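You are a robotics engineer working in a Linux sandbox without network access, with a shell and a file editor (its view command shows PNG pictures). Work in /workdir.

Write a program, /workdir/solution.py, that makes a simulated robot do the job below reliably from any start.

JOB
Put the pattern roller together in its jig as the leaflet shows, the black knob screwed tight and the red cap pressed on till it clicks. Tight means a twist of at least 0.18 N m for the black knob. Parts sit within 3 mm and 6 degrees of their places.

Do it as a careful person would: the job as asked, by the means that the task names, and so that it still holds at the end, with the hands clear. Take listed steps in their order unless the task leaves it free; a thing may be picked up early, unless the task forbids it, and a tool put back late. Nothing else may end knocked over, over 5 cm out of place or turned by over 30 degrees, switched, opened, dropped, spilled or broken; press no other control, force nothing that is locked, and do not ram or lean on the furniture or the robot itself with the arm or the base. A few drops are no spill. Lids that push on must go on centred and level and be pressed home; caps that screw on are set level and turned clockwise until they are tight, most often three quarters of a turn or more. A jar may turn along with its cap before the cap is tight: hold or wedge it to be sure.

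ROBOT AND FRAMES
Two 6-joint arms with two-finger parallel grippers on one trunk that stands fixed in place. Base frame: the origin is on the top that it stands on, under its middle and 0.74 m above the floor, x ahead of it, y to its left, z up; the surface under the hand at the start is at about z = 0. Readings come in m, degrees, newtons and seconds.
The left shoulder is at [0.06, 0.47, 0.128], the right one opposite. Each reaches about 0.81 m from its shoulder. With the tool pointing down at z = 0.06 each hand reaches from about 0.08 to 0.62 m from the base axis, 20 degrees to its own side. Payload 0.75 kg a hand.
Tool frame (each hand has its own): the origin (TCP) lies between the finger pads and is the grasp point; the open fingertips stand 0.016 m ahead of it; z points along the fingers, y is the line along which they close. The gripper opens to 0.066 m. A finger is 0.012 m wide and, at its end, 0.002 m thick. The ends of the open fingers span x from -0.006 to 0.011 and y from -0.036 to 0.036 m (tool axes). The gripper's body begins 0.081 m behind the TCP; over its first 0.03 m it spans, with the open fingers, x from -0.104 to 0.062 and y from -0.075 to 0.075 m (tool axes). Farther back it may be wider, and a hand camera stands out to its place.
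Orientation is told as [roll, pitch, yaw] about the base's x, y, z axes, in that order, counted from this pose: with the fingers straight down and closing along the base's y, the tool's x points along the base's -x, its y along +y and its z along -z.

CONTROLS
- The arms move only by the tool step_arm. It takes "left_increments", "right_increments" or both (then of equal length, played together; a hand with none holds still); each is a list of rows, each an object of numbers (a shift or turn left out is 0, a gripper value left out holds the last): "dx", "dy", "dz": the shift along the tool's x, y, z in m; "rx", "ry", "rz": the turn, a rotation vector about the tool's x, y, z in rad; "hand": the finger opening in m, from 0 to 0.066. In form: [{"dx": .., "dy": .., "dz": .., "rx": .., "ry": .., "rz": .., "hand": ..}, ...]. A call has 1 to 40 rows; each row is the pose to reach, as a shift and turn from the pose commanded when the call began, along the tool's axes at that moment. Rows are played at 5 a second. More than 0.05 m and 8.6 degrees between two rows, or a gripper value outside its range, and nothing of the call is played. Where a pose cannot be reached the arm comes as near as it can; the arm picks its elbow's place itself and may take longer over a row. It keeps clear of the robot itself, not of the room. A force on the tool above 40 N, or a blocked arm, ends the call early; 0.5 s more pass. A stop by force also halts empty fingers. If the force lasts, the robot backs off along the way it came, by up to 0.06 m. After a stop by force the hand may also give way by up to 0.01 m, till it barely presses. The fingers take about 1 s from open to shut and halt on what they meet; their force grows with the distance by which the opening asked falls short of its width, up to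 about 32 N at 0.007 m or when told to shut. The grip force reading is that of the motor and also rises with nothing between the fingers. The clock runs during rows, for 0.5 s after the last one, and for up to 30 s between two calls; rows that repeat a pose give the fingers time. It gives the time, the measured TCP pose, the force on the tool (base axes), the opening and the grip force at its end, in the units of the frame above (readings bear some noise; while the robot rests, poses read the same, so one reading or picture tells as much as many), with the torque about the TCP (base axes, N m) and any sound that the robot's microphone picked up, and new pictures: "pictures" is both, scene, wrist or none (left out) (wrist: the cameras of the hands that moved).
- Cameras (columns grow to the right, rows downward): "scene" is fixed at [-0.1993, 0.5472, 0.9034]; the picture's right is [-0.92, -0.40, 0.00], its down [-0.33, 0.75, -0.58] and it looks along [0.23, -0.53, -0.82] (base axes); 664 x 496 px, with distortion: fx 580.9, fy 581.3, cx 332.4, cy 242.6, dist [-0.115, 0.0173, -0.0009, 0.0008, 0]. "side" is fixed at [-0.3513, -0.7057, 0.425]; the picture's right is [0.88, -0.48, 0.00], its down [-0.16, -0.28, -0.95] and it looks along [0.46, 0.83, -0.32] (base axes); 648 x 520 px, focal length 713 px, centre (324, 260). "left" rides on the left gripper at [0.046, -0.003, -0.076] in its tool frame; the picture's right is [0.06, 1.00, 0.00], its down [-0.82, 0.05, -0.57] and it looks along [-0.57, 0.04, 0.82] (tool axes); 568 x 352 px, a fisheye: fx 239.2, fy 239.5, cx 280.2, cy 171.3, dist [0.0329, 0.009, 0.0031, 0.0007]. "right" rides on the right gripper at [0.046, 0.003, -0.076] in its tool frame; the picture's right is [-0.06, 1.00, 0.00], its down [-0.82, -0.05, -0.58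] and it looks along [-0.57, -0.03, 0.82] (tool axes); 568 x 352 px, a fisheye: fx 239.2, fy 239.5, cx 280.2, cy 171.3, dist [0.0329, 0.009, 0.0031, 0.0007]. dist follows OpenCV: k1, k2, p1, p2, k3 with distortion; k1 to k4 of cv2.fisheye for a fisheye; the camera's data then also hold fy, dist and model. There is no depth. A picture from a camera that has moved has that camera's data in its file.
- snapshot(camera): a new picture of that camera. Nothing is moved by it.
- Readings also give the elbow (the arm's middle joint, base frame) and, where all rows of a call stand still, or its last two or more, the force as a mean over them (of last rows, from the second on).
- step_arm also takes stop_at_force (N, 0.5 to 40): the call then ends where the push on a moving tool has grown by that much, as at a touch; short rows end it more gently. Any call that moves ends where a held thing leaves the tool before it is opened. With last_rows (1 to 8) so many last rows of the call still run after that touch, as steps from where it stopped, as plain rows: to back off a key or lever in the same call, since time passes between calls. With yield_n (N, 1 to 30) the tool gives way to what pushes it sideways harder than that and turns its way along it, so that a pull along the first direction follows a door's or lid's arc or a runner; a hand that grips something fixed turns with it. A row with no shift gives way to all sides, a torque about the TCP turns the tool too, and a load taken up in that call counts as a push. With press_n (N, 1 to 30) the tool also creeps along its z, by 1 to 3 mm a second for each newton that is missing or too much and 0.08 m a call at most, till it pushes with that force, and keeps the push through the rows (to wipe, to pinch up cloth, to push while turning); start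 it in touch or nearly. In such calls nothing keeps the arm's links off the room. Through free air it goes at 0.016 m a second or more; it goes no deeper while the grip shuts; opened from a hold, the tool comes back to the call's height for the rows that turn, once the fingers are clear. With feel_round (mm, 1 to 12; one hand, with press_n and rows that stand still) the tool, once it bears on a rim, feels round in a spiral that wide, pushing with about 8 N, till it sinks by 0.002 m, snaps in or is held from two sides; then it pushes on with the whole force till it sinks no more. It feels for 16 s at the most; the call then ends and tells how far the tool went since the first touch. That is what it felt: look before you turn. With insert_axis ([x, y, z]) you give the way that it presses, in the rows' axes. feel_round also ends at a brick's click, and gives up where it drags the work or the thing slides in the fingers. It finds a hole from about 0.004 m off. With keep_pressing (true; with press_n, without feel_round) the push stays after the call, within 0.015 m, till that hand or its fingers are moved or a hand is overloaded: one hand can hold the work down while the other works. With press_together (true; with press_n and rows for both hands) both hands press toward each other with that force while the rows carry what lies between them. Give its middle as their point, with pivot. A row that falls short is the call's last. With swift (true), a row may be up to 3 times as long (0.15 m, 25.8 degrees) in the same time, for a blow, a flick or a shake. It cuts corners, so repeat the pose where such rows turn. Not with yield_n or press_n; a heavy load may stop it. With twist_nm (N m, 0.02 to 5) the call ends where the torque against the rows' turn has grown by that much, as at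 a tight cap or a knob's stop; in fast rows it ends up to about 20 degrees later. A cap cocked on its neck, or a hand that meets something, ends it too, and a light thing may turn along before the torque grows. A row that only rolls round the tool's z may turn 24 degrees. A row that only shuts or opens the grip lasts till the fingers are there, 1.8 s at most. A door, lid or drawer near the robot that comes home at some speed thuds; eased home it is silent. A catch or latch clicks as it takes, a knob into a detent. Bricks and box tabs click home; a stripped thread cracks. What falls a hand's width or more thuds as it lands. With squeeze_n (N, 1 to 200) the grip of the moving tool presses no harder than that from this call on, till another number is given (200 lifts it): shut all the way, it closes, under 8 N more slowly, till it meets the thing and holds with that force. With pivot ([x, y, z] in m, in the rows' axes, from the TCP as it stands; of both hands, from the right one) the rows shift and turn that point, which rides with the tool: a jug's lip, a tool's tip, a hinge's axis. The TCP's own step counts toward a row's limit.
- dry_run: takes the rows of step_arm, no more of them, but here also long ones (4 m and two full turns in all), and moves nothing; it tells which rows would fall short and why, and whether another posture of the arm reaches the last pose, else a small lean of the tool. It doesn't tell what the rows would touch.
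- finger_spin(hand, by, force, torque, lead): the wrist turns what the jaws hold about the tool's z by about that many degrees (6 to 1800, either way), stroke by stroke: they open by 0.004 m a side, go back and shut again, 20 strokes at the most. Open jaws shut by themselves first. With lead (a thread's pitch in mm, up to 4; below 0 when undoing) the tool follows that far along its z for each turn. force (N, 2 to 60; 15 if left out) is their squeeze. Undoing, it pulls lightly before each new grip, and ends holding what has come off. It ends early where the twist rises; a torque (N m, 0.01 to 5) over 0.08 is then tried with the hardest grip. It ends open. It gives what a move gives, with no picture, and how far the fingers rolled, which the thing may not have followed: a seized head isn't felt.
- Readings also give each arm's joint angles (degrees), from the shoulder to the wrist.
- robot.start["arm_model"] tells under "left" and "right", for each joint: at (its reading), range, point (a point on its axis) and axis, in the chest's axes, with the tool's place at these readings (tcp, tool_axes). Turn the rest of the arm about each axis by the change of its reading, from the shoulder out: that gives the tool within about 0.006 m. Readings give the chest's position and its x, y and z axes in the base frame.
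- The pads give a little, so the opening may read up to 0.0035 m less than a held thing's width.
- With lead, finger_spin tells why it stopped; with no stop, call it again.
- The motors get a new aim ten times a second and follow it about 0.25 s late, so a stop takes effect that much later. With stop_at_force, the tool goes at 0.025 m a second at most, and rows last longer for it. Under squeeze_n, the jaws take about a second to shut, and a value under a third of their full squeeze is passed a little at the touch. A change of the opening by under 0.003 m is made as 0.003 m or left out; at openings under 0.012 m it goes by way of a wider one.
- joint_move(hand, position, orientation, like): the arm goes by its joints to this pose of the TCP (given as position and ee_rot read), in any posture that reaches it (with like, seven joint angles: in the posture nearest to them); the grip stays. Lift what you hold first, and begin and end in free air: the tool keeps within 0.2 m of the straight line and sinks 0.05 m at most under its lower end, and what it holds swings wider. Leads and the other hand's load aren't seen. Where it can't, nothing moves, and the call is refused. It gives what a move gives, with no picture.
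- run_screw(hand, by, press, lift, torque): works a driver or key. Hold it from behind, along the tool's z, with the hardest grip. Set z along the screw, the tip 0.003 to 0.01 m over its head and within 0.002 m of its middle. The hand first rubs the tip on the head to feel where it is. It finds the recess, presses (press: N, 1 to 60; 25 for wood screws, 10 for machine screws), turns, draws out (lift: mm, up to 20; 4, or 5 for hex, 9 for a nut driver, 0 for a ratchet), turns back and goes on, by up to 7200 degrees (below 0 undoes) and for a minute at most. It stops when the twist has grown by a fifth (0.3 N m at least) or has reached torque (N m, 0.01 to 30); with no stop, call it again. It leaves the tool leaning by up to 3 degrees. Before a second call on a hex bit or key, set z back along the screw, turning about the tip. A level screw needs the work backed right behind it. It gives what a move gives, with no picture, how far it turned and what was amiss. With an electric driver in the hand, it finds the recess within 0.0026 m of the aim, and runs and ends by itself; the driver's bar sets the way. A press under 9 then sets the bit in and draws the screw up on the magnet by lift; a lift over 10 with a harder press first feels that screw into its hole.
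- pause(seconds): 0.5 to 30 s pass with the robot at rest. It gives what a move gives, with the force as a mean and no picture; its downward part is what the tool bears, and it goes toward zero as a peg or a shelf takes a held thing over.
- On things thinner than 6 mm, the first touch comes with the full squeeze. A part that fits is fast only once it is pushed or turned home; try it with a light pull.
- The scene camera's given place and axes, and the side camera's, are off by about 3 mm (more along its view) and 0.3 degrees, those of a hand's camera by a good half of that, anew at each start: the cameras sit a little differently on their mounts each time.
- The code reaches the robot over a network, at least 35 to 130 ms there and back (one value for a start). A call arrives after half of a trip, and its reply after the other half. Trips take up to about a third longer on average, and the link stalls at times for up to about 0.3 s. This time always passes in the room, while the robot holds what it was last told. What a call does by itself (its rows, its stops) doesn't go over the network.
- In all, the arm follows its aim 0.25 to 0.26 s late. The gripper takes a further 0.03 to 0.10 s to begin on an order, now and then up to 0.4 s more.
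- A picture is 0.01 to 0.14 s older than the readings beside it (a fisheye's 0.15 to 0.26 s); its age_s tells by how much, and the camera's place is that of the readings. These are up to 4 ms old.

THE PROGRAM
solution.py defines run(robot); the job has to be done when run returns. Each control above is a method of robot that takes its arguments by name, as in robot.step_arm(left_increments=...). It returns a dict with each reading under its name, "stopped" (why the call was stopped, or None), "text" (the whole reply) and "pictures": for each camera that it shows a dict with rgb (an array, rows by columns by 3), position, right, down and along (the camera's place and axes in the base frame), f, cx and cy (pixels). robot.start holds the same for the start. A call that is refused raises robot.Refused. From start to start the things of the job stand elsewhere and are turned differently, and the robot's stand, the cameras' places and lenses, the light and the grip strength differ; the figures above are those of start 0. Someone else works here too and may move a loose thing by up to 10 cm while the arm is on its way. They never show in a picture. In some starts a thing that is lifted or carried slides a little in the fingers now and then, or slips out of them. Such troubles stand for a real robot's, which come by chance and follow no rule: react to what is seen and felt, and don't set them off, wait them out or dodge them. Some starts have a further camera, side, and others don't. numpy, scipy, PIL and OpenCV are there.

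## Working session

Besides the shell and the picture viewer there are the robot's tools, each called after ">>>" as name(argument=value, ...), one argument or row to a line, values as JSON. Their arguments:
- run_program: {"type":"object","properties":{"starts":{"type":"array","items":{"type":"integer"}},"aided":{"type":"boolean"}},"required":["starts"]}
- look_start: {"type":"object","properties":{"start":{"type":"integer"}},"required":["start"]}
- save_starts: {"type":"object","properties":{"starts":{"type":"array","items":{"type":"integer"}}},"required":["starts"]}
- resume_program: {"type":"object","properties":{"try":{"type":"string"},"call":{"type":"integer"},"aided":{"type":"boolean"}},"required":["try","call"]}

Start 0 reads:
time_s: 0.0
left_position: [0.3884, 0.3812, 0.2408]
left_ee_rot: [0.3, 0.9, 0.0]
left_contact_force: [-0.3, -0.4, 0.3]
left_torque: [0.01, 0.02, 0.0]
left_finger_gap: 0.066
left_finger_force: 0.1
left_joint angles: [15.2, -2.9, 0.0, 91.1, -0.1, 92.9, 15.1]
left_elbow: [0.1029, 0.4579, 0.431]
right_position: [0.2865, -0.0107, 0.2379]
right_ee_rot: [-1.1, 0.7, 0.6]
right_contact_force: [0.3, -0.4, 0.3]
right_torque: [0.01, -0.01, -0.02]
right_finger_gap: 0.066
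right_finger_force: 0.1
right_joint angles: [63.7, 41.7, 0.0, 23.6, 0.2, 116.0, 63.1]
right_elbow: [0.1679, -0.2511, 0.3119]
chest position: [0.0, -0.0002, 0.128]
chest axes: [[1.0, 0.0, 0.0], [0.0, 1.0, 0.0], [0.0, 0.0, 1.0]]
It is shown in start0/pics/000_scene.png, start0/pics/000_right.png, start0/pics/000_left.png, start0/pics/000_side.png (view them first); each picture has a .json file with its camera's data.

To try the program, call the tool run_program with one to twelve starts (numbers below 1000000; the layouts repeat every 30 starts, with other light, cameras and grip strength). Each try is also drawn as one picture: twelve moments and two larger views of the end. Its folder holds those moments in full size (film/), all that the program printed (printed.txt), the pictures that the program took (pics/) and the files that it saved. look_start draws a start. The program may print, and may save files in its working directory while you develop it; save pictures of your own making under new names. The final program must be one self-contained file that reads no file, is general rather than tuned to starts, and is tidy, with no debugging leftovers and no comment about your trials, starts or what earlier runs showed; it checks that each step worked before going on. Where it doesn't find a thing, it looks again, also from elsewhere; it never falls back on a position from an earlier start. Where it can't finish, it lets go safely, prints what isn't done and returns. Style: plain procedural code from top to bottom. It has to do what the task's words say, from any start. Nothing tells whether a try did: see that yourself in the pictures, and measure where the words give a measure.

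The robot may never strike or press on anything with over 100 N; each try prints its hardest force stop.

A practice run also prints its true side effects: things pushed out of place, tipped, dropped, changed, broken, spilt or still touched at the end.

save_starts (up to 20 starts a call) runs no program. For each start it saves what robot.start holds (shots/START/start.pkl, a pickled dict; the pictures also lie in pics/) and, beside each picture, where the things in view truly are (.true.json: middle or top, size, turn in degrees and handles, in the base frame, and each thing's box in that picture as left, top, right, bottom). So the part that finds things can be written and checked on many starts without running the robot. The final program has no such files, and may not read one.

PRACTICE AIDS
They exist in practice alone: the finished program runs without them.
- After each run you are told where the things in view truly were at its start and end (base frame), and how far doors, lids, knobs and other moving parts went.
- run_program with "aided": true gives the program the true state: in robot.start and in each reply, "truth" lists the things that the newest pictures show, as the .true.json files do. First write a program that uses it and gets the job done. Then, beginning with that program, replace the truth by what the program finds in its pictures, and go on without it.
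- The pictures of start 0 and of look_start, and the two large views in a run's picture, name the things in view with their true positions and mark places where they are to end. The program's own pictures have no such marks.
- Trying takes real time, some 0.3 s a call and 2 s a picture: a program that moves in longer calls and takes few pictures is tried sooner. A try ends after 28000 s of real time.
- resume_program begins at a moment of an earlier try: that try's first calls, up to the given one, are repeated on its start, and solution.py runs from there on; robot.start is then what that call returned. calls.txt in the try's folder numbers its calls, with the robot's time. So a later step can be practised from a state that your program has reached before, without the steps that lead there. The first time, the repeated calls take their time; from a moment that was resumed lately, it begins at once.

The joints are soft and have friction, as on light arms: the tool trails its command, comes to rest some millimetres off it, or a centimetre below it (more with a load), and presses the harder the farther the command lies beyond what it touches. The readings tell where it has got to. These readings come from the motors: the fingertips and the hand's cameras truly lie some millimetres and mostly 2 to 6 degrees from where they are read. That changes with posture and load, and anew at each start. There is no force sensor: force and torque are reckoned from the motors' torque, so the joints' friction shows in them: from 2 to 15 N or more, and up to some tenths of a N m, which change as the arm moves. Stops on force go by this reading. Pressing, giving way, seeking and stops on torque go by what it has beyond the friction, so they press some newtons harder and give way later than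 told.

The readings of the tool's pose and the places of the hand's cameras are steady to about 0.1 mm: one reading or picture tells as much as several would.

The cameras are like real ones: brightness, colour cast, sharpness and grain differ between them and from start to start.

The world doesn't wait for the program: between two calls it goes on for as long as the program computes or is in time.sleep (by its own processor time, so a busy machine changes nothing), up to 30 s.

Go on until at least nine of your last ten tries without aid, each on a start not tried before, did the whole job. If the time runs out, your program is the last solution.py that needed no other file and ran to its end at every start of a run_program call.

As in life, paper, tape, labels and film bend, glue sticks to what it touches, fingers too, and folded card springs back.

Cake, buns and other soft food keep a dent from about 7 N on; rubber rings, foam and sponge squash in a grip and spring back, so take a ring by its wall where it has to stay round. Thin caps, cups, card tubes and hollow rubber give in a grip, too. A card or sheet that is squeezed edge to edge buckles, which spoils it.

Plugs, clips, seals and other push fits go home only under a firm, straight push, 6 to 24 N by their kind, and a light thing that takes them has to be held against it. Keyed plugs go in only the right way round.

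```bash
cd /workdir; ls -laR . | head -50; for f in start0/pics/*.json; do echo $f; cat $f; echo; done; nproc; free -g; python3 -c "import cv2, scipy, numpy, PIL, sys; print(sys.version, cv2.__version__, scipy.__version__, numpy.__version__)"
```

```text
.:
total 16
drwxr-xr-x  4 agent agent 4096 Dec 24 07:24 .
drwxr-xr-x 22 root  root  4096 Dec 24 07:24 ..
drwxr-xr-x  2 agent agent 4096 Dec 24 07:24 pics
drwxr-xr-x  3 agent agent 4096 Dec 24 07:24 start0

./pics:
total 8
drwxr-xr-x 2 agent agent 4096 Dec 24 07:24 .
drwxr-xr-x 4 agent agent 4096 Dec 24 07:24 ..

./start0:
total 12
drwxr-xr-x 3 agent agent 4096 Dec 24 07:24 .
drwxr-xr-x 4 agent agent 4096 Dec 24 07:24 ..
drwxr-xr-x 2 agent agent 4096 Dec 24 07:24 pics

./start0/pics:
total 1560
drwxr-xr-x 2 agent agent   4096 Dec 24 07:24 .
drwxr-xr-x 3 agent agent   4096 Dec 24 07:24 ..
-rw-r--r-- 1 agent agent    272 Jan  1  1970 000_left.json
-rw-r--r-- 1 agent agent 282472 Jan  1  1970 000_left.png
-rw-r--r-- 1 agent agent    274 Jan  1  1970 000_right.json
-rw-r--r-- 1 agent agent 291784 Jan  1  1970 000_right.png
-rw-r--r-- 1 agent agent    276 Jan  1  1970 000_scene.json
-rw-r--r-- 1 agent agent 489694 Jan  1  1970 000_scene.png
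-rw-r--r-- 1 agent agent    199 Jan  1  1970 000_side.json
-rw-r--r-- 1 agent agent 503246 Jan  1  1970 000_side.png
start0/pics/000_left.json
{"position": [0.3435, 0.3775, 0.3166], "right": [-0.0583, 0.9983, 0.0072], "down": [0.8264, 0.0441, 0.5614], "along": [0.5601, 0.0388, -0.8275], "f": 239.2, "cx": 280.2, "cy": 171.3, "fy": 239.5, "dist": [0.0329, 0.009, 0.0031, 0.0007], "model": "fisheye", "age_s": 0.174}
start0/pics/000_right.json
{"position": [0.2417, -0.0071, 0.3149], "right": [0.0503, 0.9985, -0.0198], "down": [0.824, -0.0303, 0.5658], "along": [0.5644, -0.0448, -0.8243], "f": 239.2, "cx": 280.2, "cy": 171.3, "fy": 239.5, "dist": [0.0329, 0.009, 0.0031, 0.0007], "model": "fisheye", "age_s": 0.186}
start0/pics/000_scene.json
{"position": [-0.1993, 0.5472, 0.9034], "right": [-0.917, -0.399, 0.0], "down": [-0.3258, 0.7488, -0.5772], "along": [0.2303, -0.5293, -0.8166], "f": 580.9, "cx": 332.4, "cy": 242.6, "fy": 581.3, "dist": [-0.115, 0.0173, -0.0009, 0.0008, 0], "model": "radial", "age_s": 0.117}
start0/pics/000_side.json
{"position": [-0.3513, -0.7057, 0.425], "right": [0.8761, -0.4821, 0.0], "down": [-0.1551, -0.2818, -0.9469], "along": [0.4565, 0.8296, -0.3216], "f": 712.7, "cx": 324.0, "cy": 260.0, "age_s": 0.113}
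2
               total        used        free      shared  buff/cache   available
Mem:               3           0           3           0           0           3
Swap:              0           0           0
3.13.15 (main, Aug  5 2026, 12:25:43) [GCC 15.3.0] 4.12.0 1.16.1 2.3.5
```

View /workdir/start0/pics/000_scene.png

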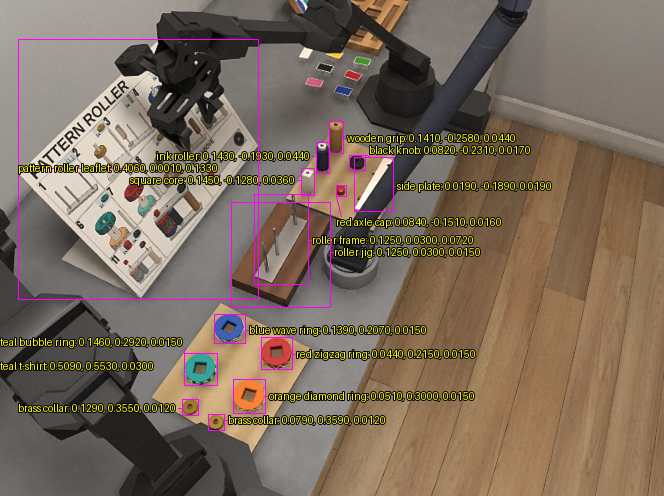

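View /workdir/start0/pics/000_right.png

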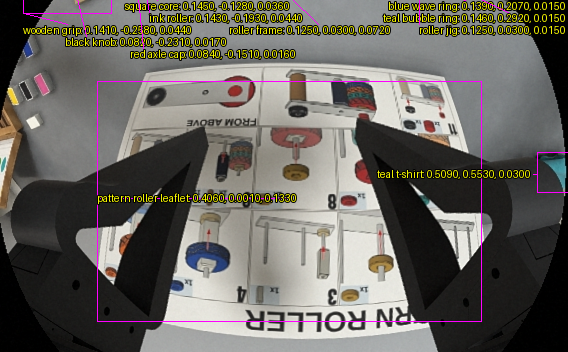

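View /workdir/start0/pics/000_left.png

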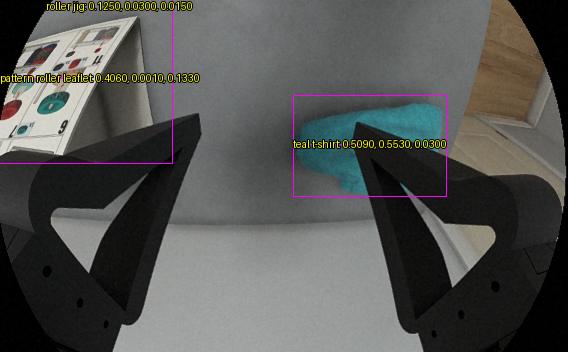

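View /workdir/start0/pics/000_side.png

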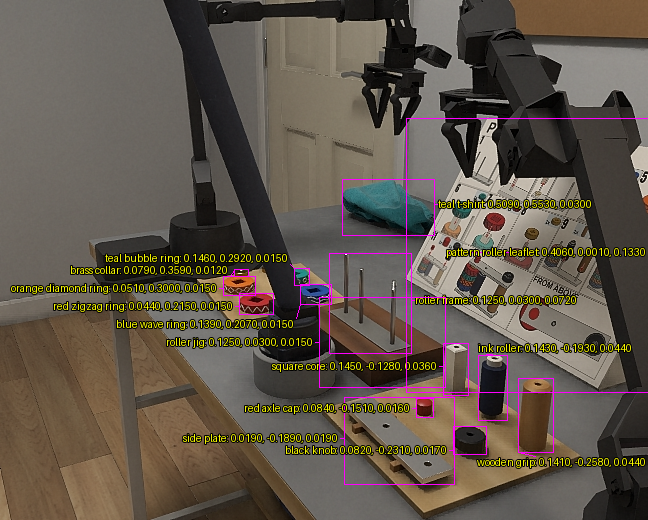

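>>> save_starts(
  starts=[0,1,2,3,4,5,6,7,8,9,10,11,12,13,14,15,16,17,18,19],
)

```text
shots/0: start.pkl, pics/000_scene.true.json, pics/000_right.true.json, pics/000_left.true.json, pics/000_side.true.json
shots/1: start.pkl, pics/000_scene.true.json, pics/000_right.true.json, pics/000_left.true.json, pics/000_side.true.json
shots/2: start.pkl, pics/000_scene.true.json, pics/000_right.true.json, pics/000_left.true.json, pics/000_side.true.json
shots/3: start.pkl, pics/000_scene.true.json, pics/000_right.true.json, pics/000_left.true.json, pics/000_side.true.json
shots/4: start.pkl, pics/000_scene.true.json, pics/000_right.true.json, pics/000_left.true.json, pics/000_side.true.json
shots/5: start.pkl, pics/000_scene.true.json, pics/000_right.true.json, pics/000_left.true.json, pics/000_side.true.json
shots/6: start.pkl, pics/000_scene.true.json, pics/000_right.true.json, pics/000_left.true.json, pics/000_side.true.json
shots/7: start.pkl, pics/000_scene.true.json, pics/000_right.true.json, pics/000_left.true.json, pics/000_side.true.json
shots/8: start.pkl, pics/000_scene.true.json, pics/000_right.true.json, pics/000_left.true.json, pics/000_side.true.json
shots/9: start.pkl, pics/000_scene.true.json, pics/000_right.true.json, pics/000_left.true.json, pics/000_side.true.json
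shots/10: start.pkl, pics/000_scene.true.json, pics/000_right.true.json, pics/000_left.true.json, pics/000_side.true.json
shots/11: start.pkl, pics/000_scene.true.json, pics/000_right.true.json, pics/000_left.true.json, pics/000_side.true.json
shots/12: start.pkl, pics/000_scene.true.json, pics/000_right.true.json, pics/000_left.true.json, pics/000_side.true.json
shots/13: start.pkl, pics/000_scene.true.json, pics/000_right.true.json, pics/000_left.true.json, pics/000_side.true.json
shots/14: start.pkl, pics/000_scene.true.json, pics/000_right.true.json, pics/000_left.true.json, pics/000_side.true.json
shots/15: start.pkl, pics/000_scene.true.json, pics/000_right.true.json, pics/000_left.true.json, pics/000_side.true.json
shots/16: start.pkl, pics/000_scene.true.json, pics/000_right.true.json, pics/000_left.true.json, pics/000_side.true.json
shots/17: start.pkl, pics/000_scene.true.json, pics/000_right.true.json, pics/000_left.true.json, pics/000_side.true.json
shots/18: start.pkl, pics/000_scene.true.json, pics/000_right.true.json, pics/000_left.true.json, pics/000_side.true.json
shots/19: start.pkl, pics/000_scene.true.json, pics/000_right.true.json, pics/000_left.true.json, pics/000_side.true.json
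```

>>> look_start(
  start=1,
)

```text
time_s: 0.0
left_position: [0.3108, 0.1697, 0.2931]
left_ee_rot: [0.9, 0.8, -0.2]
left_contact_force: [-0.2, -1.0, -0.3]
left_torque: [0.03, -0.03, 0.01]
left_finger_gap: 0.066
left_finger_force: 0.1
left_joint angles: [50.1, 9.0, 0.0, 66.0, 0.1, 106.2, 49.9]
left_elbow: [0.1282, 0.3891, 0.4151]
right_position: [0.3389, -0.0955, 0.2384]
right_ee_rot: [-1.0, 0.7, 0.4]
right_contact_force: [0.2, -0.2, 0.3]
right_torque: [0.0, 0.0, 0.0]
right_finger_gap: 0.066
right_finger_force: 0.0
right_joint angles: [53.3, 24.3, 0.0, 54.0, 0.0, 103.0, 52.9]
right_elbow: [0.166, -0.328, 0.3769]
chest position: [-0.0, 0.0002, 0.128]
chest axes: [[1.0, 0.0, 0.0], [0.0, 1.0, 0.0], [0.0, 0.0, 1.0]]
pictures: runs/002_start1/pics/000_scene.png, runs/002_start1/pics/000_right.png, runs/002_start1/pics/000_left.png, runs/002_start1/pics/000_side.png
```

>>> save_starts(
  starts=[20,21,22,23,24,25,26,27,28,29],
)

```text
shots/20: start.pkl, pics/000_scene.true.json, pics/000_right.true.json, pics/000_left.true.json, pics/000_side.true.json
shots/21: start.pkl, pics/000_scene.true.json, pics/000_right.true.json, pics/000_left.true.json, pics/000_side.true.json
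shots/22: start.pkl, pics/000_scene.true.json, pics/000_right.true.json, pics/000_left.true.json, pics/000_side.true.json
shots/23: start.pkl, pics/000_scene.true.json, pics/000_right.true.json, pics/000_left.true.json, pics/000_side.true.json
shots/24: start.pkl, pics/000_scene.true.json, pics/000_right.true.json, pics/000_left.true.json, pics/000_side.true.json
shots/25: start.pkl, pics/000_scene.true.json, pics/000_right.true.json, pics/000_left.true.json, pics/000_side.true.json
shots/26: start.pkl, pics/000_scene.true.json, pics/000_right.true.json, pics/000_left.true.json, pics/000_side.true.json
shots/27: start.pkl, pics/000_scene.true.json, pics/000_right.true.json, pics/000_left.true.json, pics/000_side.true.json
shots/28: start.pkl, pics/000_scene.true.json, pics/000_right.true.json, pics/000_left.true.json, pics/000_side.true.json
shots/29: start.pkl, pics/000_scene.true.json, pics/000_right.true.json, pics/000_left.true.json, pics/000_side.true.json
```

```bash
cd /workdir; ls -R shots/0 shots/1; cat shots/0/pics/000_scene.true.json; echo; python3 -c "
import pickle
d=pickle.load(open('shots/0/start.pkl','rb'))
for k,v in d.items():
    if k=='pictures':
        for c,p in v.items(): print(c,{kk:(vv if kk!='rgb' else vv.shape) for kk,vv in p.items()})
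    else: print(k,repr(v))
"
```

```text
shots/0:
pics
start.pkl

shots/0/pics:
000_left.json
000_left.png
000_left.true.json
000_right.json
000_right.png
000_right.true.json
000_scene.json
000_scene.png
000_scene.true.json
000_side.json
000_side.png
000_side.true.json

shots/1:
pics
start.pkl

shots/1/pics:
000_left.json
000_left.png
000_left.true.json
000_right.json
000_right.png
000_right.true.json
000_scene.json
000_scene.png
000_scene.true.json
000_side.json
000_side.png
000_side.true.json
{"time_s": 0.0, "things": [{"name": "blue wave ring", "centre": [0.139, 0.207, 0.015], "size": [0.052, 0.052, 0.014], "yaw": -95.0, "tilt": 0, "foot_top_z": [0.008, 0.022], "box": [214, 314, 245, 343]}, {"name": "orange diamond ring", "centre": [0.051, 0.3, 0.015], "size": [0.052, 0.052, 0.014], "yaw": -83.0, "tilt": 0, "foot_top_z": [0.008, 0.022], "box": [233, 379, 265, 413]}, {"name": "teal bubble ring", "centre": [0.146, 0.292, 0.015], "size": [0.052, 0.052, 0.014], "yaw": -71.0, "tilt": 0, "foot_top_z": [0.008, 0.022], "box": [184, 353, 217, 385]}, {"name": "red zigzag ring", "centre": [0.044, 0.215, 0.015], "size": [0.052, 0.052, 0.014], "yaw": -59.0, "tilt": 0, "foot_top_z": [0.008, 0.022], "box": [261, 337, 292, 369]}, {"name": "brass collar", "centre": [0.079, 0.359, 0.012], "size": [0.024, 0.023, 0.008], "yaw": 85.0, "tilt": 0, "foot_top_z": [0.008, 0.016], "box": [208, 414, 224, 430]}, {"name": "brass collar", "centre": [0.129, 0.355, 0.012], "size": [0.024, 0.023, 0.008], "yaw": 85.0, "tilt": 0, "foot_top_z": [0.008, 0.016], "box": [182, 399, 198, 415]}, {"name": "square core", "centre": [0.145, -0.128, 0.036], "size": [0.018, 0.018, 0.056], "yaw": -92.0, "tilt": 0, "foot_top_z": [0.008, 0.064], "box": [301, 168, 314, 195]}, {"name": "ink roller", "centre": [0.143, -0.193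, 0.044], "size": [0.026, 0.025, 0.071], "yaw": -92.0, "tilt": 0, "foot_top_z": [0.008, 0.079], "box": [316, 142, 329, 173]}, {"name": "wooden grip", "centre": [0.141, -0.258, 0.044], "size": [0.028, 0.027, 0.072], "yaw": -92.0, "tilt": 0, "foot_top_z": [0.008, 0.08], "box": [329, 121, 343, 153]}, {"name": "side plate", "centre": [0.019, -0.189, 0.019], "size": [0.15, 0.036, 0.006], "yaw": -92.0, "tilt": 0, "foot_top_z": [0.016, 0.022], "box": [354, 157, 393, 211]}, {"name": "black knob", "centre": [0.082, -0.231, 0.017], "size": [0.032, 0.03, 0.018], "yaw": 88.0, "tilt": 0, "foot_top_z": [0.008, 0.026], "box": [349, 155, 365, 170]}, {"name": "red axle cap", "centre": [0.084, -0.151, 0.016], "size": [0.018, 0.018, 0.015], "yaw": 88.0, "tilt": 0, "foot_top_z": [0.008, 0.023], "box": [336, 185, 346, 196]}, {"name": "pattern roller leaflet", "centre": [0.406, 0.001, 0.133], "size": [0.42, 0.193, 0.265], "yaw": -92.0, "tilt": 0, "foot_top_z": [0.0, 0.265], "box": [18, 39, 258, 299]}, {"name": "roller frame", "centre": [0.125, 0.03, 0.072], "size": [0.15, 0.036, 0.094], "yaw": -90.0, "tilt": 0, "foot_top_z": [0.025, 0.119], "box": [254, 194, 308, 284]}, {"name": "roller jig", "centre": [0.125, 0.03, 0.015], "size": [0.19, 0.11, 0.03], "yaw": -90.0, "tilt": 0, "foot_top_z": [0.0, 0.03], "box": [231, 202, 330, 307]}, {"name": "teal t-shirt", "centre": [0.509, 0.553, 0.03], "corners": [[0.428, 0.612, 0.05], [0.478, 0.428, 0.019], [0.613, 0.522, 0.002], [0.569, 0.632, 0.035]], "top_z": 0.078, "own_corners": [[0.543, 0.542, 0.002], [0.534, 0.484, 0.002], [0.553, 0.521, 0.023], [0.474, 0.553, 0.002]], "lies_open": 0.21, "neck": [0.476, 0.49, 0.003], "box": [-14, 352, -8, 378]}]}
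stopped None
text 'time_s: 0.0\nleft_position: [0.3884, 0.3812, 0.2408]\nleft_ee_rot: [0.3, 0.9, 0.0]\nleft_contact_force: [-0.3, -0.4, 0.3]\nleft_torque: [0.01, 0.02, 0.0]\nleft_finger_gap: 0.066\nleft_finger_force: 0.1\nleft_joint angles: [15.2, -2.9, 0.0, 91.1, -0.1, 92.9, 15.1]\nleft_elbow: [0.1029, 0.4579, 0.431]\nright_position: [0.2865, -0.0107, 0.2379]\nright_ee_rot: [-1.1, 0.7, 0.6]\nright_contact_force: [0.3, -0.4, 0.3]\nright_torque: [0.01, -0.01, -0.02]\nright_finger_gap: 0.066\nright_finger_force: 0.1\nright_joint angles: [63.7, 41.7, 0.0, 23.6, 0.2, 116.0, 63.1]\nright_elbow: [0.1679, -0.2511, 0.3119]\nchest position: [0.0, -0.0002, 0.128]\nchest axes: [[1.0, 0.0, 0.0], [0.0, 1.0, 0.0], [0.0, 0.0, 1.0]]'
time_s 0.0
left_position [0.3884, 0.3812, 0.2408]
left_ee_rot [0.3, 0.9, 0.0]
left_contact_force [-0.3, -0.4, 0.3]
left_torque [0.01, 0.02, 0.0]
left_finger_gap 0.066
left_finger_force 0.1
left_joint angles [15.2, -2.9, 0.0, 91.1, -0.1, 92.9, 15.1]
left_elbow [0.1029, 0.4579, 0.431]
right_position [0.2865, -0.0107, 0.2379]
right_ee_rot [-1.1, 0.7, 0.6]
right_contact_force [0.3, -0.4, 0.3]
right_torque [0.01, -0.01, -0.02]
right_finger_gap 0.066
right_finger_force 0.1
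right_joint angles [63.7, 41.7, 0.0, 23.6, 0.2, 116.0, 63.1]
right_elbow [0.1679, -0.2511, 0.3119]
chest position [0.0, -0.0002, 0.128]
chest axes [[1.0, 0.0, 0.0], [0.0, 1.0, 0.0], [0.0, 0.0, 1.0]]
scene {'position': array([-0.1993,  0.5472,  0.9034]), 'right': array([-0.917, -0.399,  0.   ]), 'down': array([-0.3258,  0.7488, -0.5772]), 'along': array([ 0.2303, -0.5293, -0.8166]), 'f': 580.9, 'cx': 332.4, 'cy': 242.6, 'fy': 581.3, 'dist': array([-0.115 ,  0.0173, -0.0009,  0.0008,  0.    ]), 'model': 'radial', 'age_s': 0.117, 'rgb': (496, 664, 3)}
right {'position': array([ 0.2417, -0.0071,  0.3149]), 'right': array([ 0.0503,  0.9985, -0.0198]), 'down': array([ 0.824 , -0.0303,  0.5658]), 'along': array([ 0.5644, -0.0448, -0.8243]), 'f': 239.2, 'cx': 280.2, 'cy': 171.3, 'fy': 239.5, 'dist': array([0.0329, 0.009 , 0.0031, 0.0007]), 'model': 'fisheye', 'age_s': 0.186, 'rgb': (352, 568, 3)}
left {'position': array([0.3435, 0.3775, 0.3166]), 'right': array([-0.0583,  0.9983,  0.0072]), 'down': array([0.8264, 0.0441, 0.5614]), 'along': array([ 0.5601,  0.0388, -0.8275]), 'f': 239.2, 'cx': 280.2, 'cy': 171.3, 'fy': 239.5, 'dist': array([0.0329, 0.009 , 0.0031, 0.0007]), 'model': 'fisheye', 'age_s': 0.174, 'rgb': (352, 568, 3)}
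side {'position': array([-0.3513, -0.7057,  0.425 ]), 'right': array([ 0.8761, -0.4821,  0.    ]), 'down': array([-0.1551, -0.2818, -0.9469]), 'along': array([ 0.4565,  0.8296, -0.3216]), 'f': 712.7, 'cx': 324.0, 'cy': 260.0, 'age_s': 0.113, 'rgb': (520, 648, 3)}
arm_model {'left': {'at': [15.18, -2.94, 0.0, 91.06, -0.07, 92.93, 15.14], 'range': [[-175.0, 175.0], [-104.0, 70.0], [0.0, 0.0], [2.0, 178.0], [-175.0, 175.0], [-105.0, 126.0], [-175.0, 175.0]], 'point': [[0.06, 0.47, -0.048], [0.06, 0.47, 0.0], [0.06, 0.47, 0.0], [0.1025, 0.4585, 0.3027], [0.2955, 0.4061, 0.3093], [0.3919, 0.38, 0.3125], [0.3901, 0.3806, 0.2078]], 'axis': [[0.0, 0.0, -1.0], [0.2618, 0.9651, 0.0], [0.0, 0.0, 0.0], [0.2618, 0.9651, 0.0], [-0.9646, 0.2617, -0.0328], [0.2618, 0.9651, 0.0013], [0.0173, -0.0061, 0.9998]], 'slides': [False, False, False, False, False, False, False], 'tcp': [0.3885, 0.3812, 0.1128], 'tool_axes': [[-0.9999, -0.0002, 0.0165], [-0.0001, 1.0, 0.0061], [-0.0166, 0.0061, -0.9998]]}, 'right': {'at': [63.69, 41.72, 0.0, 23.58, 0.18, 115.99, 63.11], 'range': [[-175.0, 175.0], [-104.0, 70.0], [0.0, 0.0], [2.0, 178.0], [-175.0, 175.0], [-105.0, 126.0], [-175.0, 175.0]], 'point': [[0.06, -0.47, -0.048], [0.06, -0.47, 0.0], [0.06, -0.47, 0.0], [0.1682, -0.2512, 0.1843], [0.2488, -0.0883, 0.2679], [0.289, -0.0069, 0.3097], [0.2877, -0.0089, 0.205]], 'axis': [[0.0, 0.0, 1.0], [-0.8964, 0.4433, 0.0], [0.0, 0.0, 0.0], [-0.8964, 0.4433, 0.0], [0.4027, 0.8144, 0.4178], [-0.897, 0.4421, 0.0029], [-0.0126, -0.019, -0.9997]], 'slides': [False, False, False, False, False, False, False], 'tcp': [0.2866, -0.0107, 0.11], 'tool_axes': [[-0.9999, -0.0105, 0.012], [-0.0108, 0.9998, -0.0189], [-0.0118, -0.019, -0.9998]]}}
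```

View /workdir/runs/002_start1/pics/000_scene.png

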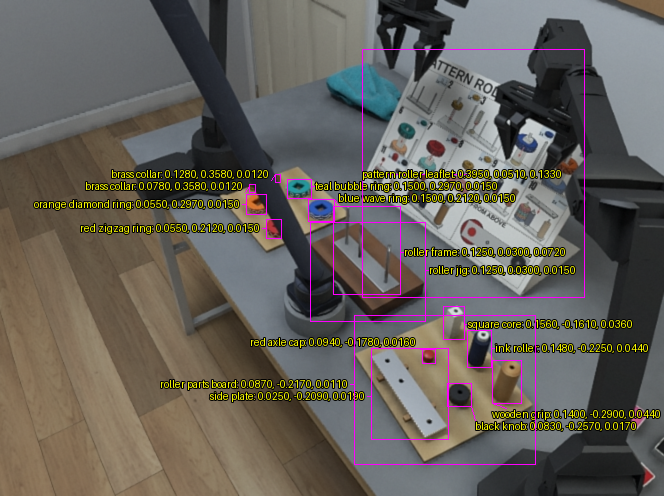

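```bash
cd /workdir; mkdir -p dev; cat > dev/survey.py <<'E'
import pickle, json, numpy as np, cv2
ims=[]
for s in range(30):
    d=pickle.load(open(f'shots/{s}/start.pkl','rb'))
    T={}
    for c in d['pictures']:
        for t in json.load(open(f'shots/{s}/pics/000_{c}.true.json'))['things']:
            T.setdefault(t['name'],[])
            if not any(u['centre']==t['centre'] for u in T[t['name']]): T[t['name']].append(t)
    p=d['pictures']['scene']
    print('==',s,list(d['pictures']),p['position'],p['f'],p['rgb'].shape,d['left_position'],d['right_position'],d['chest position'])
    print('  ', '; '.join(f"{n.split()[0]}{n.split()[1][0] if len(n.split())>1 else ''} {t['centre'][0]:.3f},{t['centre'][1]:.3f},{t.get('yaw')}" for n in T for t in T[n]))
    ims.append(cv2.resize(p['rgb'][:,:,::-1],(498,372)))
for k in range(0,30,12):
    a=ims[k:k+12]
    while len(a)<12: a.append(np.zeros_like(a[0]))
    cv2.imwrite(f'dev/sheet{k}.png',np.vstack([np.hstack(a[i:i+4]) for i in range(0,12,4)]))
E
python3 dev/survey.py
```

```text
== 0 ['scene', 'right', 'left', 'side'] [-0.1993  0.5472  0.9034] 580.9 (496, 664, 3) [0.3884, 0.3812, 0.2408] [0.2865, -0.0107, 0.2379] [0.0, -0.0002, 0.128]
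   bluew 0.139,0.207,-95.0; oranged 0.051,0.300,-83.0; tealb 0.146,0.292,-71.0; redz 0.044,0.215,-59.0; brassc 0.079,0.359,85.0; brassc 0.129,0.355,85.0; squarec 0.145,-0.128,-92.0; inkr 0.143,-0.193,-92.0; woodeng 0.141,-0.258,-92.0; sidep 0.019,-0.189,-92.0; blackk 0.082,-0.231,88.0; reda 0.084,-0.151,88.0; patternr 0.406,0.001,-92.0; rollerf 0.125,0.030,-90.0; rollerj 0.125,0.030,-90.0; tealt 0.509,0.553,None
== 1 ['scene', 'right', 'left', 'side'] [-0.3176 -0.5132  0.715 ] 560.0 (496, 664, 3) [0.3108, 0.1697, 0.2931] [0.3389, -0.0955, 0.2384] [-0.0, 0.0002, 0.128]
   bluew 0.150,0.212,-90.0; oranged 0.055,0.297,-78.0; tealb 0.150,0.297,-66.0; redz 0.055,0.212,-54.0; brassc 0.078,0.358,90.0; brassc 0.128,0.358,90.0; squarec 0.156,-0.161,-97.0; inkr 0.148,-0.225,-97.0; woodeng 0.140,-0.290,-97.0; sidep 0.025,-0.209,-97.0; blackk 0.083,-0.257,83.0; reda 0.094,-0.178,83.0; patternr 0.395,0.051,-85.0; rollerf 0.125,0.030,-90.0; rollerj 0.125,0.030,-90.0; rollerp 0.087,-0.217,-97.0
== 2 ['scene', 'right', 'left', 'side'] [-0.2251 -0.6301  0.7111] 583.6 (496, 664, 3) [0.3418, 0.2823, 0.2403] [0.2863, -0.0217, 0.2376] [-0.0001, 0.0, 0.128]
   bluew 0.150,0.212,-90.0; oranged 0.055,0.297,-78.0; tealb 0.150,0.297,-66.0; redz 0.055,0.212,-54.0; brassc 0.078,0.358,90.0; brassc 0.128,0.358,90.0; squarec 0.138,-0.143,-99.0; inkr 0.128,-0.207,-99.0; woodeng 0.118,-0.271,-99.0; sidep 0.006,-0.188,-99.0; blackk 0.063,-0.237,81.0; reda 0.075,-0.158,81.0; patternr 0.403,-0.076,-70.0; rollerf 0.125,0.030,-90.0; rollerj 0.125,0.030,-90.0; ringb 0.100,0.275,-90.0
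== 3 ['scene', 'right', 'left', 'side'] [-0.3828  0.4788  0.8282] 549.2 (496, 664, 3) [0.3432, 0.2394, 0.2402] [0.2755, -0.0833, 0.2764] [0.0001, -0.0001, 0.1279]
   bluew 0.160,0.209,-92.0; oranged 0.068,0.297,-80.0; tealb 0.163,0.294,-68.0; redz 0.065,0.212,-56.0; brassc 0.093,0.357,88.0; brassc 0.143,0.355,88.0; squarec 0.140,-0.149,-85.0; inkr 0.146,-0.214,-85.0; woodeng 0.152,-0.278,-85.0; sidep 0.022,-0.225,-85.0; blackk 0.090,-0.259,95.0; reda 0.082,-0.179,95.0; patternr 0.403,-0.070,-71.0; rollerf 0.125,0.030,-90.0; rollerj 0.125,0.030,-90.0; ringb 0.112,0.274,-92.0
== 4 ['scene', 'right', 'left', 'side'] [-0.2296 -0.5876  0.7112] 554.3 (496, 664, 3) [0.3071, 0.1759, 0.2817] [0.3478, -0.053, 0.2379] [-0.0, 0.0, 0.128]
   bluew 0.150,0.212,-90.0; oranged 0.055,0.297,-78.0; tealb 0.150,0.297,-66.0; redz 0.055,0.212,-54.0; brassc 0.078,0.358,90.0; brassc 0.128,0.358,90.0; squarec 0.133,-0.174,-105.0; inkr 0.116,-0.237,-105.0; woodeng 0.098,-0.300,-105.0; sidep -0.004,-0.204,-105.0; blackk 0.047,-0.260,75.0; reda 0.068,-0.182,75.0; patternr 0.410,-0.016,-94.0; rollerf 0.125,0.030,-90.0; rollerj 0.125,0.030,-90.0; ringb 0.100,0.275,-90.0
== 5 ['scene', 'right', 'left', 'side'] [-0.2624 -0.4911  0.7817] 538.8 (496, 664, 3) [0.3122, 0.1675, 0.2829] [0.338, -0.0988, 0.2389] [-0.0001, 0.0001, 0.1282]
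   bluew 0.149,0.208,-95.0; oranged 0.061,0.300,-83.0; tealb 0.155,0.293,-71.0; redz 0.054,0.215,-59.0; brassc 0.088,0.359,85.0; brassc 0.138,0.355,85.0; squarec 0.137,-0.142,-83.0; inkr 0.146,-0.207,-83.0; woodeng 0.154,-0.271,-83.0; sidep 0.023,-0.222,-83.0; blackk 0.091,-0.254,97.0; reda 0.081,-0.175,97.0; patternr 0.402,0.107,-102.0; rollerf 0.125,0.030,-90.0; rollerj 0.125,0.030,-90.0; rollerp 0.084,-0.215,-83.0
== 6 ['scene', 'right', 'left', 'side'] [-0.2046 -0.3825  0.9064] 466.0 (496, 664, 3) [0.2906, 0.2026, 0.3106] [0.3403, -0.0887, 0.2379] [-0.0, 0.0001, 0.1281]
   bluew 0.134,0.208,-97.0; oranged 0.050,0.304,-85.0; tealb 0.145,0.292,-73.0; redz 0.039,0.220,-61.0; brassc 0.081,0.362,83.0; brassc 0.131,0.356,83.0; squarec 0.129,-0.131,-72.0; inkr 0.149,-0.193,-72.0; woodeng 0.170,-0.255,-72.0; sidep 0.032,-0.232,-72.0; blackk 0.105,-0.250,108.0; reda 0.080,-0.174,108.0; patternr 0.428,0.067,-83.0; rollerf 0.125,0.030,-90.0; rollerj 0.125,0.030,-90.0; rollerp 0.090,-0.213,-72.0
== 7 ['scene', 'right', 'left', 'side'] [-0.16   -0.4992  0.8234] 546.5 (496, 664, 3) [0.3397, 0.2439, 0.2404] [0.283, -0.053, 0.2698] [0.0001, 0.0001, 0.1279]
   bluew 0.152,0.210,-98.0; oranged 0.069,0.307,-86.0; tealb 0.164,0.294,-74.0; redz 0.058,0.223,-62.0; brassc 0.100,0.364,82.0; brassc 0.150,0.358,82.0; squarec 0.151,-0.159,-104.0; inkr 0.136,-0.222,-104.0; woodeng 0.120,-0.285,-104.0; sidep 0.015,-0.193,-104.0; blackk 0.068,-0.247,76.0; reda 0.087,-0.169,76.0; patternr 0.451,0.106,-93.0; rollerf 0.125,0.030,-90.0; rollerj 0.125,0.030,-90.0; ringb 0.111,0.279,-98.0
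== 8 ['scene', 'right', 'left', 'side'] [-0.2336 -1.0326  1.4323] 608.1 (496, 664, 3) [0.3529, 0.2236, 0.24] [0.2849, -0.039, 0.2724] [0.0001, 0.0001, 0.1279]
   bluew 0.150,0.212,-90.0; oranged 0.055,0.297,-78.0; tealb 0.150,0.297,-66.0; redz 0.055,0.212,-54.0; brassc 0.078,0.358,90.0; brassc 0.128,0.358,90.0; squarec 0.137,-0.165,-98.0; inkr 0.129,-0.229,-98.0; woodeng 0.120,-0.294,-98.0; sidep 0.006,-0.213,-98.0; blackk 0.064,-0.261,82.0; reda 0.075,-0.182,82.0; patternr 0.450,-0.019,-70.0; rollerf 0.125,0.030,-90.0; rollerj 0.125,0.030,-90.0; ringb 0.100,0.275,-90.0
== 9 ['scene', 'right', 'left', 'side'] [-0.184  -0.4046  0.8605] 513.3 (496, 664, 3) [0.3676, 0.2458, 0.2399] [0.348, -0.0525, 0.2409] [0.0001, -0.0, 0.1279]
   bluew 0.160,0.208,-96.0; oranged 0.074,0.302,-84.0; tealb 0.168,0.293,-72.0; redz 0.065,0.218,-60.0; brassc 0.102,0.361,84.0; brassc 0.152,0.356,84.0; squarec 0.140,-0.143,-94.0; inkr 0.135,-0.208,-94.0; woodeng 0.131,-0.273,-94.0; sidep 0.012,-0.200,-94.0; blackk 0.073,-0.244,86.0; reda 0.078,-0.164,86.0; patternr 0.421,0.067,-92.0; rollerf 0.125,0.030,-90.0; rollerj 0.125,0.030,-90.0; ringb 0.116,0.276,-96.0
== 10 ['scene', 'right', 'left', 'side'] [-0.4282 -0.3126  0.7997] 589.1 (496, 664, 3) [0.3283, 0.2598, 0.2406] [0.3486, -0.0492, 0.2379] [-0.0001, 0.0002, 0.1279]
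   bluew 0.150,0.212,-90.0; oranged 0.055,0.297,-78.0; tealb 0.150,0.297,-66.0; redz 0.055,0.212,-54.0; brassc 0.078,0.358,90.0; brassc 0.128,0.358,90.0; squarec 0.125,-0.134,-95.0; inkr 0.119,-0.199,-95.0; woodeng 0.113,-0.264,-95.0; sidep -0.004,-0.187,-95.0; blackk 0.056,-0.233,85.0; reda 0.063,-0.153,85.0; patternr 0.408,0.089,-105.0; rollerf 0.125,0.030,-90.0; rollerj 0.125,0.030,-90.0; ringb 0.100,0.275,-90.0
== 11 ['scene', 'right', 'left', 'side'] [-0.4077 -1.0269  1.3149] 608.1 (496, 664, 3) [0.3527, 0.2247, 0.2401] [0.3489, -0.0433, 0.2378] [0.0001, 0.0002, 0.1278]
   bluew 0.140,0.212,-91.0; oranged 0.046,0.298,-79.0; tealb 0.141,0.296,-67.0; redz 0.045,0.213,-55.0; brassc 0.070,0.359,89.0; brassc 0.120,0.358,89.0; squarec 0.137,-0.172,-104.0; inkr 0.121,-0.235,-104.0; woodeng 0.105,-0.298,-104.0; sidep 0.001,-0.205,-104.0; blackk 0.053,-0.259,76.0; reda 0.073,-0.182,76.0; patternr 0.422,-0.054,-84.0; rollerf 0.125,0.030,-90.0; rollerj 0.125,0.030,-90.0; ringb 0.091,0.275,-91.0
== 12 ['scene', 'right', 'left', 'side'] [-0.1629  0.5617  0.8998] 563.1 (496, 664, 3) [0.415, 0.3626, 0.2403] [0.2818, -0.0572, 0.2681] [-0.0, -0.0001, 0.128]
   bluew 0.134,0.208,-94.0; oranged 0.046,0.300,-82.0; tealb 0.140,0.293,-70.0; redz 0.039,0.215,-58.0; brassc 0.073,0.359,86.0; brassc 0.123,0.355,86.0; squarec 0.148,-0.154,-99.0; inkr 0.139,-0.218,-99.0; woodeng 0.129,-0.282,-99.0; sidep 0.016,-0.199,-99.0; blackk 0.073,-0.249,81.0; reda 0.085,-0.169,81.0; patternr 0.392,0.157,-92.0; rollerf 0.125,0.030,-90.0; tealt 0.509,0.553,None; rollerj 0.125,0.030,-90.0
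== 13 ['scene', 'right', 'left', 'side'] [-0.203  -0.5967  0.6864] 544.3 (496, 664, 3) [0.2923, 0.1995, 0.2692] [0.2853, -0.033, 0.2382] [-0.0, -0.0002, 0.128]
   bluew 0.148,0.214,-87.0; oranged 0.048,0.293,-75.0; tealb 0.143,0.299,-63.0; redz 0.053,0.208,-51.0; brassc 0.067,0.355,93.0; brassc 0.117,0.358,93.0; squarec 0.139,-0.152,-99.0; inkr 0.128,-0.216,-99.0; woodeng 0.118,-0.280,-99.0; sidep 0.006,-0.196,-99.0; blackk 0.063,-0.246,81.0; reda 0.076,-0.167,81.0; patternr 0.419,0.051,-93.0; rollerf 0.125,0.030,-90.0; rollerj 0.125,0.030,-90.0; ringb 0.094,0.274,-87.0
== 14 ['scene', 'right', 'left', 'side'] [-0.2297 -0.4676  0.7863] 524.4 (496, 664, 3) [0.3068, 0.1772, 0.2898] [0.3494, -0.0432, 0.2377] [0.0001, -0.0003, 0.1278]
   bluew 0.152,0.210,-89.0; oranged 0.055,0.292,-77.0; tealb 0.150,0.295,-65.0; redz 0.057,0.207,-53.0; brassc 0.076,0.354,91.0; brassc 0.126,0.355,91.0; squarec 0.141,-0.142,-89.0; inkr 0.142,-0.207,-89.0; woodeng 0.144,-0.272,-89.0; sidep 0.018,-0.210,-89.0; blackk 0.083,-0.248,91.0; reda 0.081,-0.168,91.0; patternr 0.381,0.064,-101.0; rollerf 0.125,0.030,-90.0; rollerj 0.125,0.030,-90.0; ringb 0.100,0.271,-89.0
== 15 ['scene', 'right', 'left', 'side'] [-0.3954 -0.4103  0.7306] 530.5 (496, 664, 3) [0.3199, 0.2702, 0.2937] [0.341, -0.0854, 0.2381] [0.0001, 0.0001, 0.128]
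   bluew 0.151,0.213,-92.0; oranged 0.059,0.301,-80.0; tealb 0.154,0.298,-68.0; redz 0.056,0.216,-56.0; brassc 0.084,0.361,88.0; brassc 0.134,0.359,88.0; squarec 0.126,-0.140,-84.0; inkr 0.132,-0.205,-84.0; woodeng 0.139,-0.270,-84.0; sidep 0.009,-0.218,-84.0; blackk 0.077,-0.251,96.0; reda 0.068,-0.171,96.0; patternr 0.430,-0.014,-102.0; rollerf 0.125,0.030,-90.0; rollerj 0.125,0.030,-90.0; ringb 0.103,0.277,-92.0
== 16 ['scene', 'right', 'left', 'side'] [-0.0945  0.5812  0.7965] 527.0 (496, 664, 3) [0.2882, 0.2067, 0.3136] [0.3487, -0.0457, 0.2376] [-0.0001, -0.0, 0.1281]
   bluew 0.148,0.207,-90.0; oranged 0.052,0.292,-78.0; tealb 0.147,0.292,-66.0; redz 0.053,0.207,-54.0; brassc 0.075,0.353,90.0; brassc 0.125,0.353,90.0; squarec 0.132,-0.135,-76.0; inkr 0.147,-0.198,-76.0; woodeng 0.162,-0.261,-76.0; sidep 0.027,-0.227,-76.0; blackk 0.098,-0.251,104.0; reda 0.079,-0.173,104.0; patternr 0.431,0.037,-110.0; rollerf 0.125,0.030,-90.0; rollerj 0.125,0.030,-90.0; ringb 0.097,0.270,-90.0
== 17 ['scene', 'right', 'left', 'side'] [-0.1403 -0.4245  0.8614] 526.9 (496, 664, 3) [0.3491, 0.2298, 0.2397] [0.3386, -0.0936, 0.2381] [0.0001, -0.0001, 0.1281]
   bluew 0.148,0.209,-90.0; oranged 0.053,0.294,-78.0; tealb 0.148,0.294,-66.0; redz 0.053,0.209,-54.0; brassc 0.076,0.355,90.0; brassc 0.126,0.355,90.0; squarec 0.157,-0.138,-91.0; inkr 0.155,-0.203,-91.0; woodeng 0.154,-0.268,-91.0; sidep 0.031,-0.200,-91.0; blackk 0.094,-0.241,89.0; reda 0.096,-0.161,89.0; patternr 0.379,0.158,-87.0; rollerf 0.125,0.030,-90.0; rollerj 0.125,0.030,-90.0; ringb 0.098,0.272,-90.0
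== 18 ['scene', 'right', 'left', 'side'] [-0.1176 -0.5236  0.8168] 561.1 (496, 664, 3) [0.3511, 0.2264, 0.2401] [0.2851, -0.0326, 0.2377] [-0.0002, 0.0001, 0.1279]
   bluew 0.142,0.205,-92.0; oranged 0.051,0.294,-80.0; tealb 0.146,0.290,-68.0; redz 0.048,0.209,-56.0; brassc 0.076,0.354,88.0; brassc 0.126,0.352,88.0; squarec 0.169,-0.154,-103.0; inkr 0.154,-0.217,-103.0; woodeng 0.139,-0.280,-103.0; sidep 0.034,-0.188,-103.0; blackk 0.087,-0.242,77.0; reda 0.105,-0.164,77.0; patternr 0.406,0.018,-75.0; rollerf 0.125,0.030,-90.0; rollerj 0.125,0.030,-90.0; rollerp 0.094,-0.202,-103.0
== 19 ['scene', 'right', 'left', 'side'] [-0.2266 -0.7572  1.0888] 608.1 (496, 664, 3) [0.3224, 0.2662, 0.2654] [0.3425, -0.079, 0.2381] [-0.0, -0.0, 0.1279]
   bluew 0.156,0.208,-98.0; oranged 0.073,0.305,-86.0; tealb 0.167,0.292,-74.0; redz 0.062,0.221,-62.0; brassc 0.104,0.362,82.0; brassc 0.154,0.356,82.0; squarec 0.137,-0.165,-109.0; inkr 0.115,-0.226,-109.0; woodeng 0.094,-0.288,-109.0; sidep -0.002,-0.186,-109.0; blackk 0.045,-0.244,71.0; reda 0.072,-0.169,71.0; patternr 0.404,0.009,-72.0; rollerf 0.125,0.030,-90.0; ringb 0.115,0.277,-98.0; rollerj 0.125,0.030,-90.0
== 20 ['scene', 'right', 'left', 'side'] [-0.4081 -0.4449  0.7316] 562.8 (496, 664, 3) [0.2716, 0.2275, 0.3152] [0.2866, -0.0229, 0.238] [-0.0, 0.0002, 0.1279]
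   bluew 0.150,0.212,-90.0; oranged 0.055,0.297,-78.0; tealb 0.150,0.297,-66.0; redz 0.055,0.212,-54.0; brassc 0.078,0.358,90.0; brassc 0.128,0.358,90.0; squarec 0.132,-0.124,-87.0; inkr 0.135,-0.189,-87.0; woodeng 0.138,-0.254,-87.0; sidep 0.011,-0.195,-87.0; blackk 0.077,-0.232,93.0; reda 0.073,-0.152,93.0; patternr 0.391,-0.069,-93.0; rollerf 0.125,0.030,-90.0; rollerj 0.125,0.030,-90.0; ringb 0.100,0.275,-90.0
== 21 ['scene', 'right', 'left', 'side'] [-0.4227 -0.4752  0.6842] 573.6 (496, 664, 3) [0.3051, 0.1794, 0.2808] [0.3474, -0.0582, 0.2404] [0.0001, 0.0001, 0.128]
   bluew 0.144,0.211,-91.0; oranged 0.051,0.298,-79.0; tealb 0.145,0.296,-67.0; redz 0.049,0.213,-55.0; brassc 0.075,0.359,89.0; brassc 0.125,0.358,89.0; squarec 0.128,-0.165,-98.0; inkr 0.119,-0.229,-98.0; woodeng 0.110,-0.293,-98.0; sidep -0.004,-0.212,-98.0; blackk 0.054,-0.260,82.0; reda 0.065,-0.181,82.0; patternr 0.414,0.022,-88.0; rollerf 0.125,0.030,-90.0; rollerj 0.125,0.030,-90.0; ringb 0.095,0.275,-91.0
== 22 ['scene', 'right', 'left', 'side'] [-0.3462 -0.4914  0.8178] 534.6 (496, 664, 3) [0.4414, 0.3965, 0.2399] [0.3406, -0.0892, 0.2389] [0.0, -0.0, 0.128]
   bluew 0.150,0.212,-90.0; oranged 0.055,0.297,-78.0; tealb 0.150,0.297,-66.0; redz 0.055,0.212,-54.0; brassc 0.078,0.358,90.0; brassc 0.128,0.358,90.0; squarec 0.133,-0.143,-95.0; inkr 0.128,-0.208,-95.0; woodeng 0.122,-0.273,-95.0; sidep 0.004,-0.198,-95.0; blackk 0.065,-0.243,85.0; reda 0.071,-0.163,85.0; patternr 0.431,0.023,-89.0; tealt 0.509,0.553,None; rollerf 0.125,0.030,-90.0; rollerj 0.125,0.030,-90.0
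== 23 ['scene', 'right', 'left', 'side'] [-0.365   0.5567  0.7377] 582.2 (496, 664, 3) [0.3628, 0.2899, 0.2406] [0.3414, -0.0857, 0.238] [-0.0, 0.0001, 0.1281]
   bluew 0.155,0.214,-86.0; oranged 0.054,0.291,-74.0; tealb 0.149,0.299,-62.0; redz 0.061,0.207,-50.0; brassc 0.072,0.354,94.0; brassc 0.122,0.358,94.0; squarec 0.104,-0.125,-76.0; inkr 0.120,-0.188,-76.0; woodeng 0.136,-0.251,-76.0; sidep 0.000,-0.218,-76.0; blackk 0.071,-0.242,104.0; reda 0.052,-0.164,104.0; patternr 0.416,0.022,-88.0; rollerf 0.125,0.030,-90.0; rollerj 0.125,0.030,-90.0; ringb 0.101,0.273,-86.0
== 24 ['scene', 'right', 'left', 'side'] [-0.2225 -0.5961  0.7276] 575.7 (496, 664, 3) [0.312, 0.166, 0.2397] [0.3415, -0.0854, 0.2383] [0.0001, -0.0, 0.1278]
   bluew 0.148,0.213,-88.0; oranged 0.049,0.295,-76.0; tealb 0.144,0.298,-64.0; redz 0.053,0.210,-52.0; brassc 0.070,0.357,92.0; brassc 0.120,0.359,92.0; squarec 0.146,-0.180,-113.0; inkr 0.121,-0.240,-113.0; woodeng 0.095,-0.299,-113.0; sidep 0.007,-0.191,-113.0; blackk 0.050,-0.253,67.0; reda 0.081,-0.179,67.0; patternr 0.452,0.096,-99.0; rollerf 0.125,0.030,-90.0; rollerj 0.125,0.030,-90.0; ringb 0.095,0.275,-88.0
== 25 ['scene', 'right', 'left', 'side'] [-0.2981 -0.6023  0.6445] 561.1 (496, 664, 3) [0.3533, 0.2228, 0.2392] [0.3426, -0.0788, 0.2382] [0.0, 0.0001, 0.1279]
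   bluew 0.150,0.212,-90.0; oranged 0.055,0.297,-78.0; tealb 0.150,0.297,-66.0; redz 0.055,0.212,-54.0; brassc 0.078,0.358,90.0; brassc 0.128,0.358,90.0; squarec 0.150,-0.146,-94.0; inkr 0.145,-0.211,-94.0; woodeng 0.141,-0.276,-94.0; sidep 0.022,-0.202,-94.0; blackk 0.083,-0.247,86.0; reda 0.088,-0.167,86.0; patternr 0.434,0.064,-80.0; rollerf 0.125,0.030,-90.0; rollerj 0.125,0.030,-90.0; ringb 0.100,0.275,-90.0
== 26 ['scene', 'right', 'left', 'side'] [-0.5217  0.4296  0.7126] 570.2 (496, 664, 3) [0.3022, 0.1837, 0.2606] [0.3388, -0.094, 0.2382] [-0.0, -0.0, 0.1279]
   bluew 0.144,0.208,-96.0; oranged 0.057,0.302,-84.0; tealb 0.152,0.293,-72.0; redz 0.049,0.218,-60.0; brassc 0.086,0.361,84.0; brassc 0.136,0.356,84.0; squarec 0.155,-0.147,-86.0; inkr 0.160,-0.212,-86.0; woodeng 0.164,-0.277,-86.0; sidep 0.036,-0.221,-86.0; blackk 0.103,-0.256,94.0; reda 0.097,-0.176,94.0; patternr 0.398,0.100,-76.0; rollerf 0.125,0.030,-90.0; rollerj 0.125,0.030,-90.0; ringb 0.100,0.276,-96.0
== 27 ['scene', 'right', 'left', 'side'] [-0.1943  0.2718  1.0038] 561.3 (496, 664, 3) [0.3367, 0.2491, 0.2652] [0.2789, -0.071, 0.2758] [-0.0001, 0.0, 0.1279]
   bluew 0.150,0.212,-90.0; oranged 0.055,0.297,-78.0; tealb 0.150,0.297,-66.0; redz 0.055,0.212,-54.0; brassc 0.078,0.358,90.0; brassc 0.128,0.358,90.0; squarec 0.148,-0.144,-96.0; inkr 0.141,-0.209,-96.0; woodeng 0.134,-0.273,-96.0; sidep 0.018,-0.195,-96.0; blackk 0.077,-0.242,84.0; reda 0.086,-0.162,84.0; patternr 0.438,0.122,-74.0; rollerf 0.125,0.030,-90.0; rollerj 0.125,0.030,-90.0; ringb 0.100,0.275,-90.0
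== 28 ['scene', 'right', 'left', 'side'] [-0.3647 -0.3432  0.7599] 540.2 (496, 664, 3) [0.3159, 0.2747, 0.2812] [0.2833, -0.0495, 0.2712] [0.0, 0.0, 0.128]
   bluew 0.150,0.212,-90.0; oranged 0.055,0.297,-78.0; tealb 0.150,0.297,-66.0; redz 0.055,0.212,-54.0; brassc 0.078,0.358,90.0; brassc 0.128,0.358,90.0; squarec 0.158,-0.124,-89.0; inkr 0.160,-0.189,-89.0; woodeng 0.161,-0.254,-89.0; sidep 0.036,-0.192,-89.0; blackk 0.101,-0.230,91.0; reda 0.099,-0.150,91.0; patternr 0.433,0.047,-106.0; rollerf 0.125,0.030,-90.0; rollerj 0.125,0.030,-90.0; ringb 0.100,0.275,-90.0
== 29 ['scene', 'right', 'left', 'side'] [ 0.0032 -0.6013  0.8467] 550.2 (496, 664, 3) [0.2904, 0.203, 0.2736] [0.3425, -0.0799, 0.2384] [-0.0, 0.0001, 0.1279]
   bluew 0.140,0.208,-101.0; oranged 0.063,0.309,-89.0; tealb 0.156,0.291,-77.0; redz 0.046,0.226,-65.0; brassc 0.097,0.365,79.0; brassc 0.146,0.355,79.0; squarec 0.119,-0.143,-83.0; inkr 0.127,-0.208,-83.0; woodeng 0.135,-0.272,-83.0; sidep 0.004,-0.222,-83.0; blackk 0.072,-0.254,97.0; reda 0.062,-0.175,97.0; patternr 0.429,0.007,-71.0; rollerf 0.125,0.030,-90.0; rollerj 0.125,0.030,-90.0; ringb 0.103,0.279,-101.0
```

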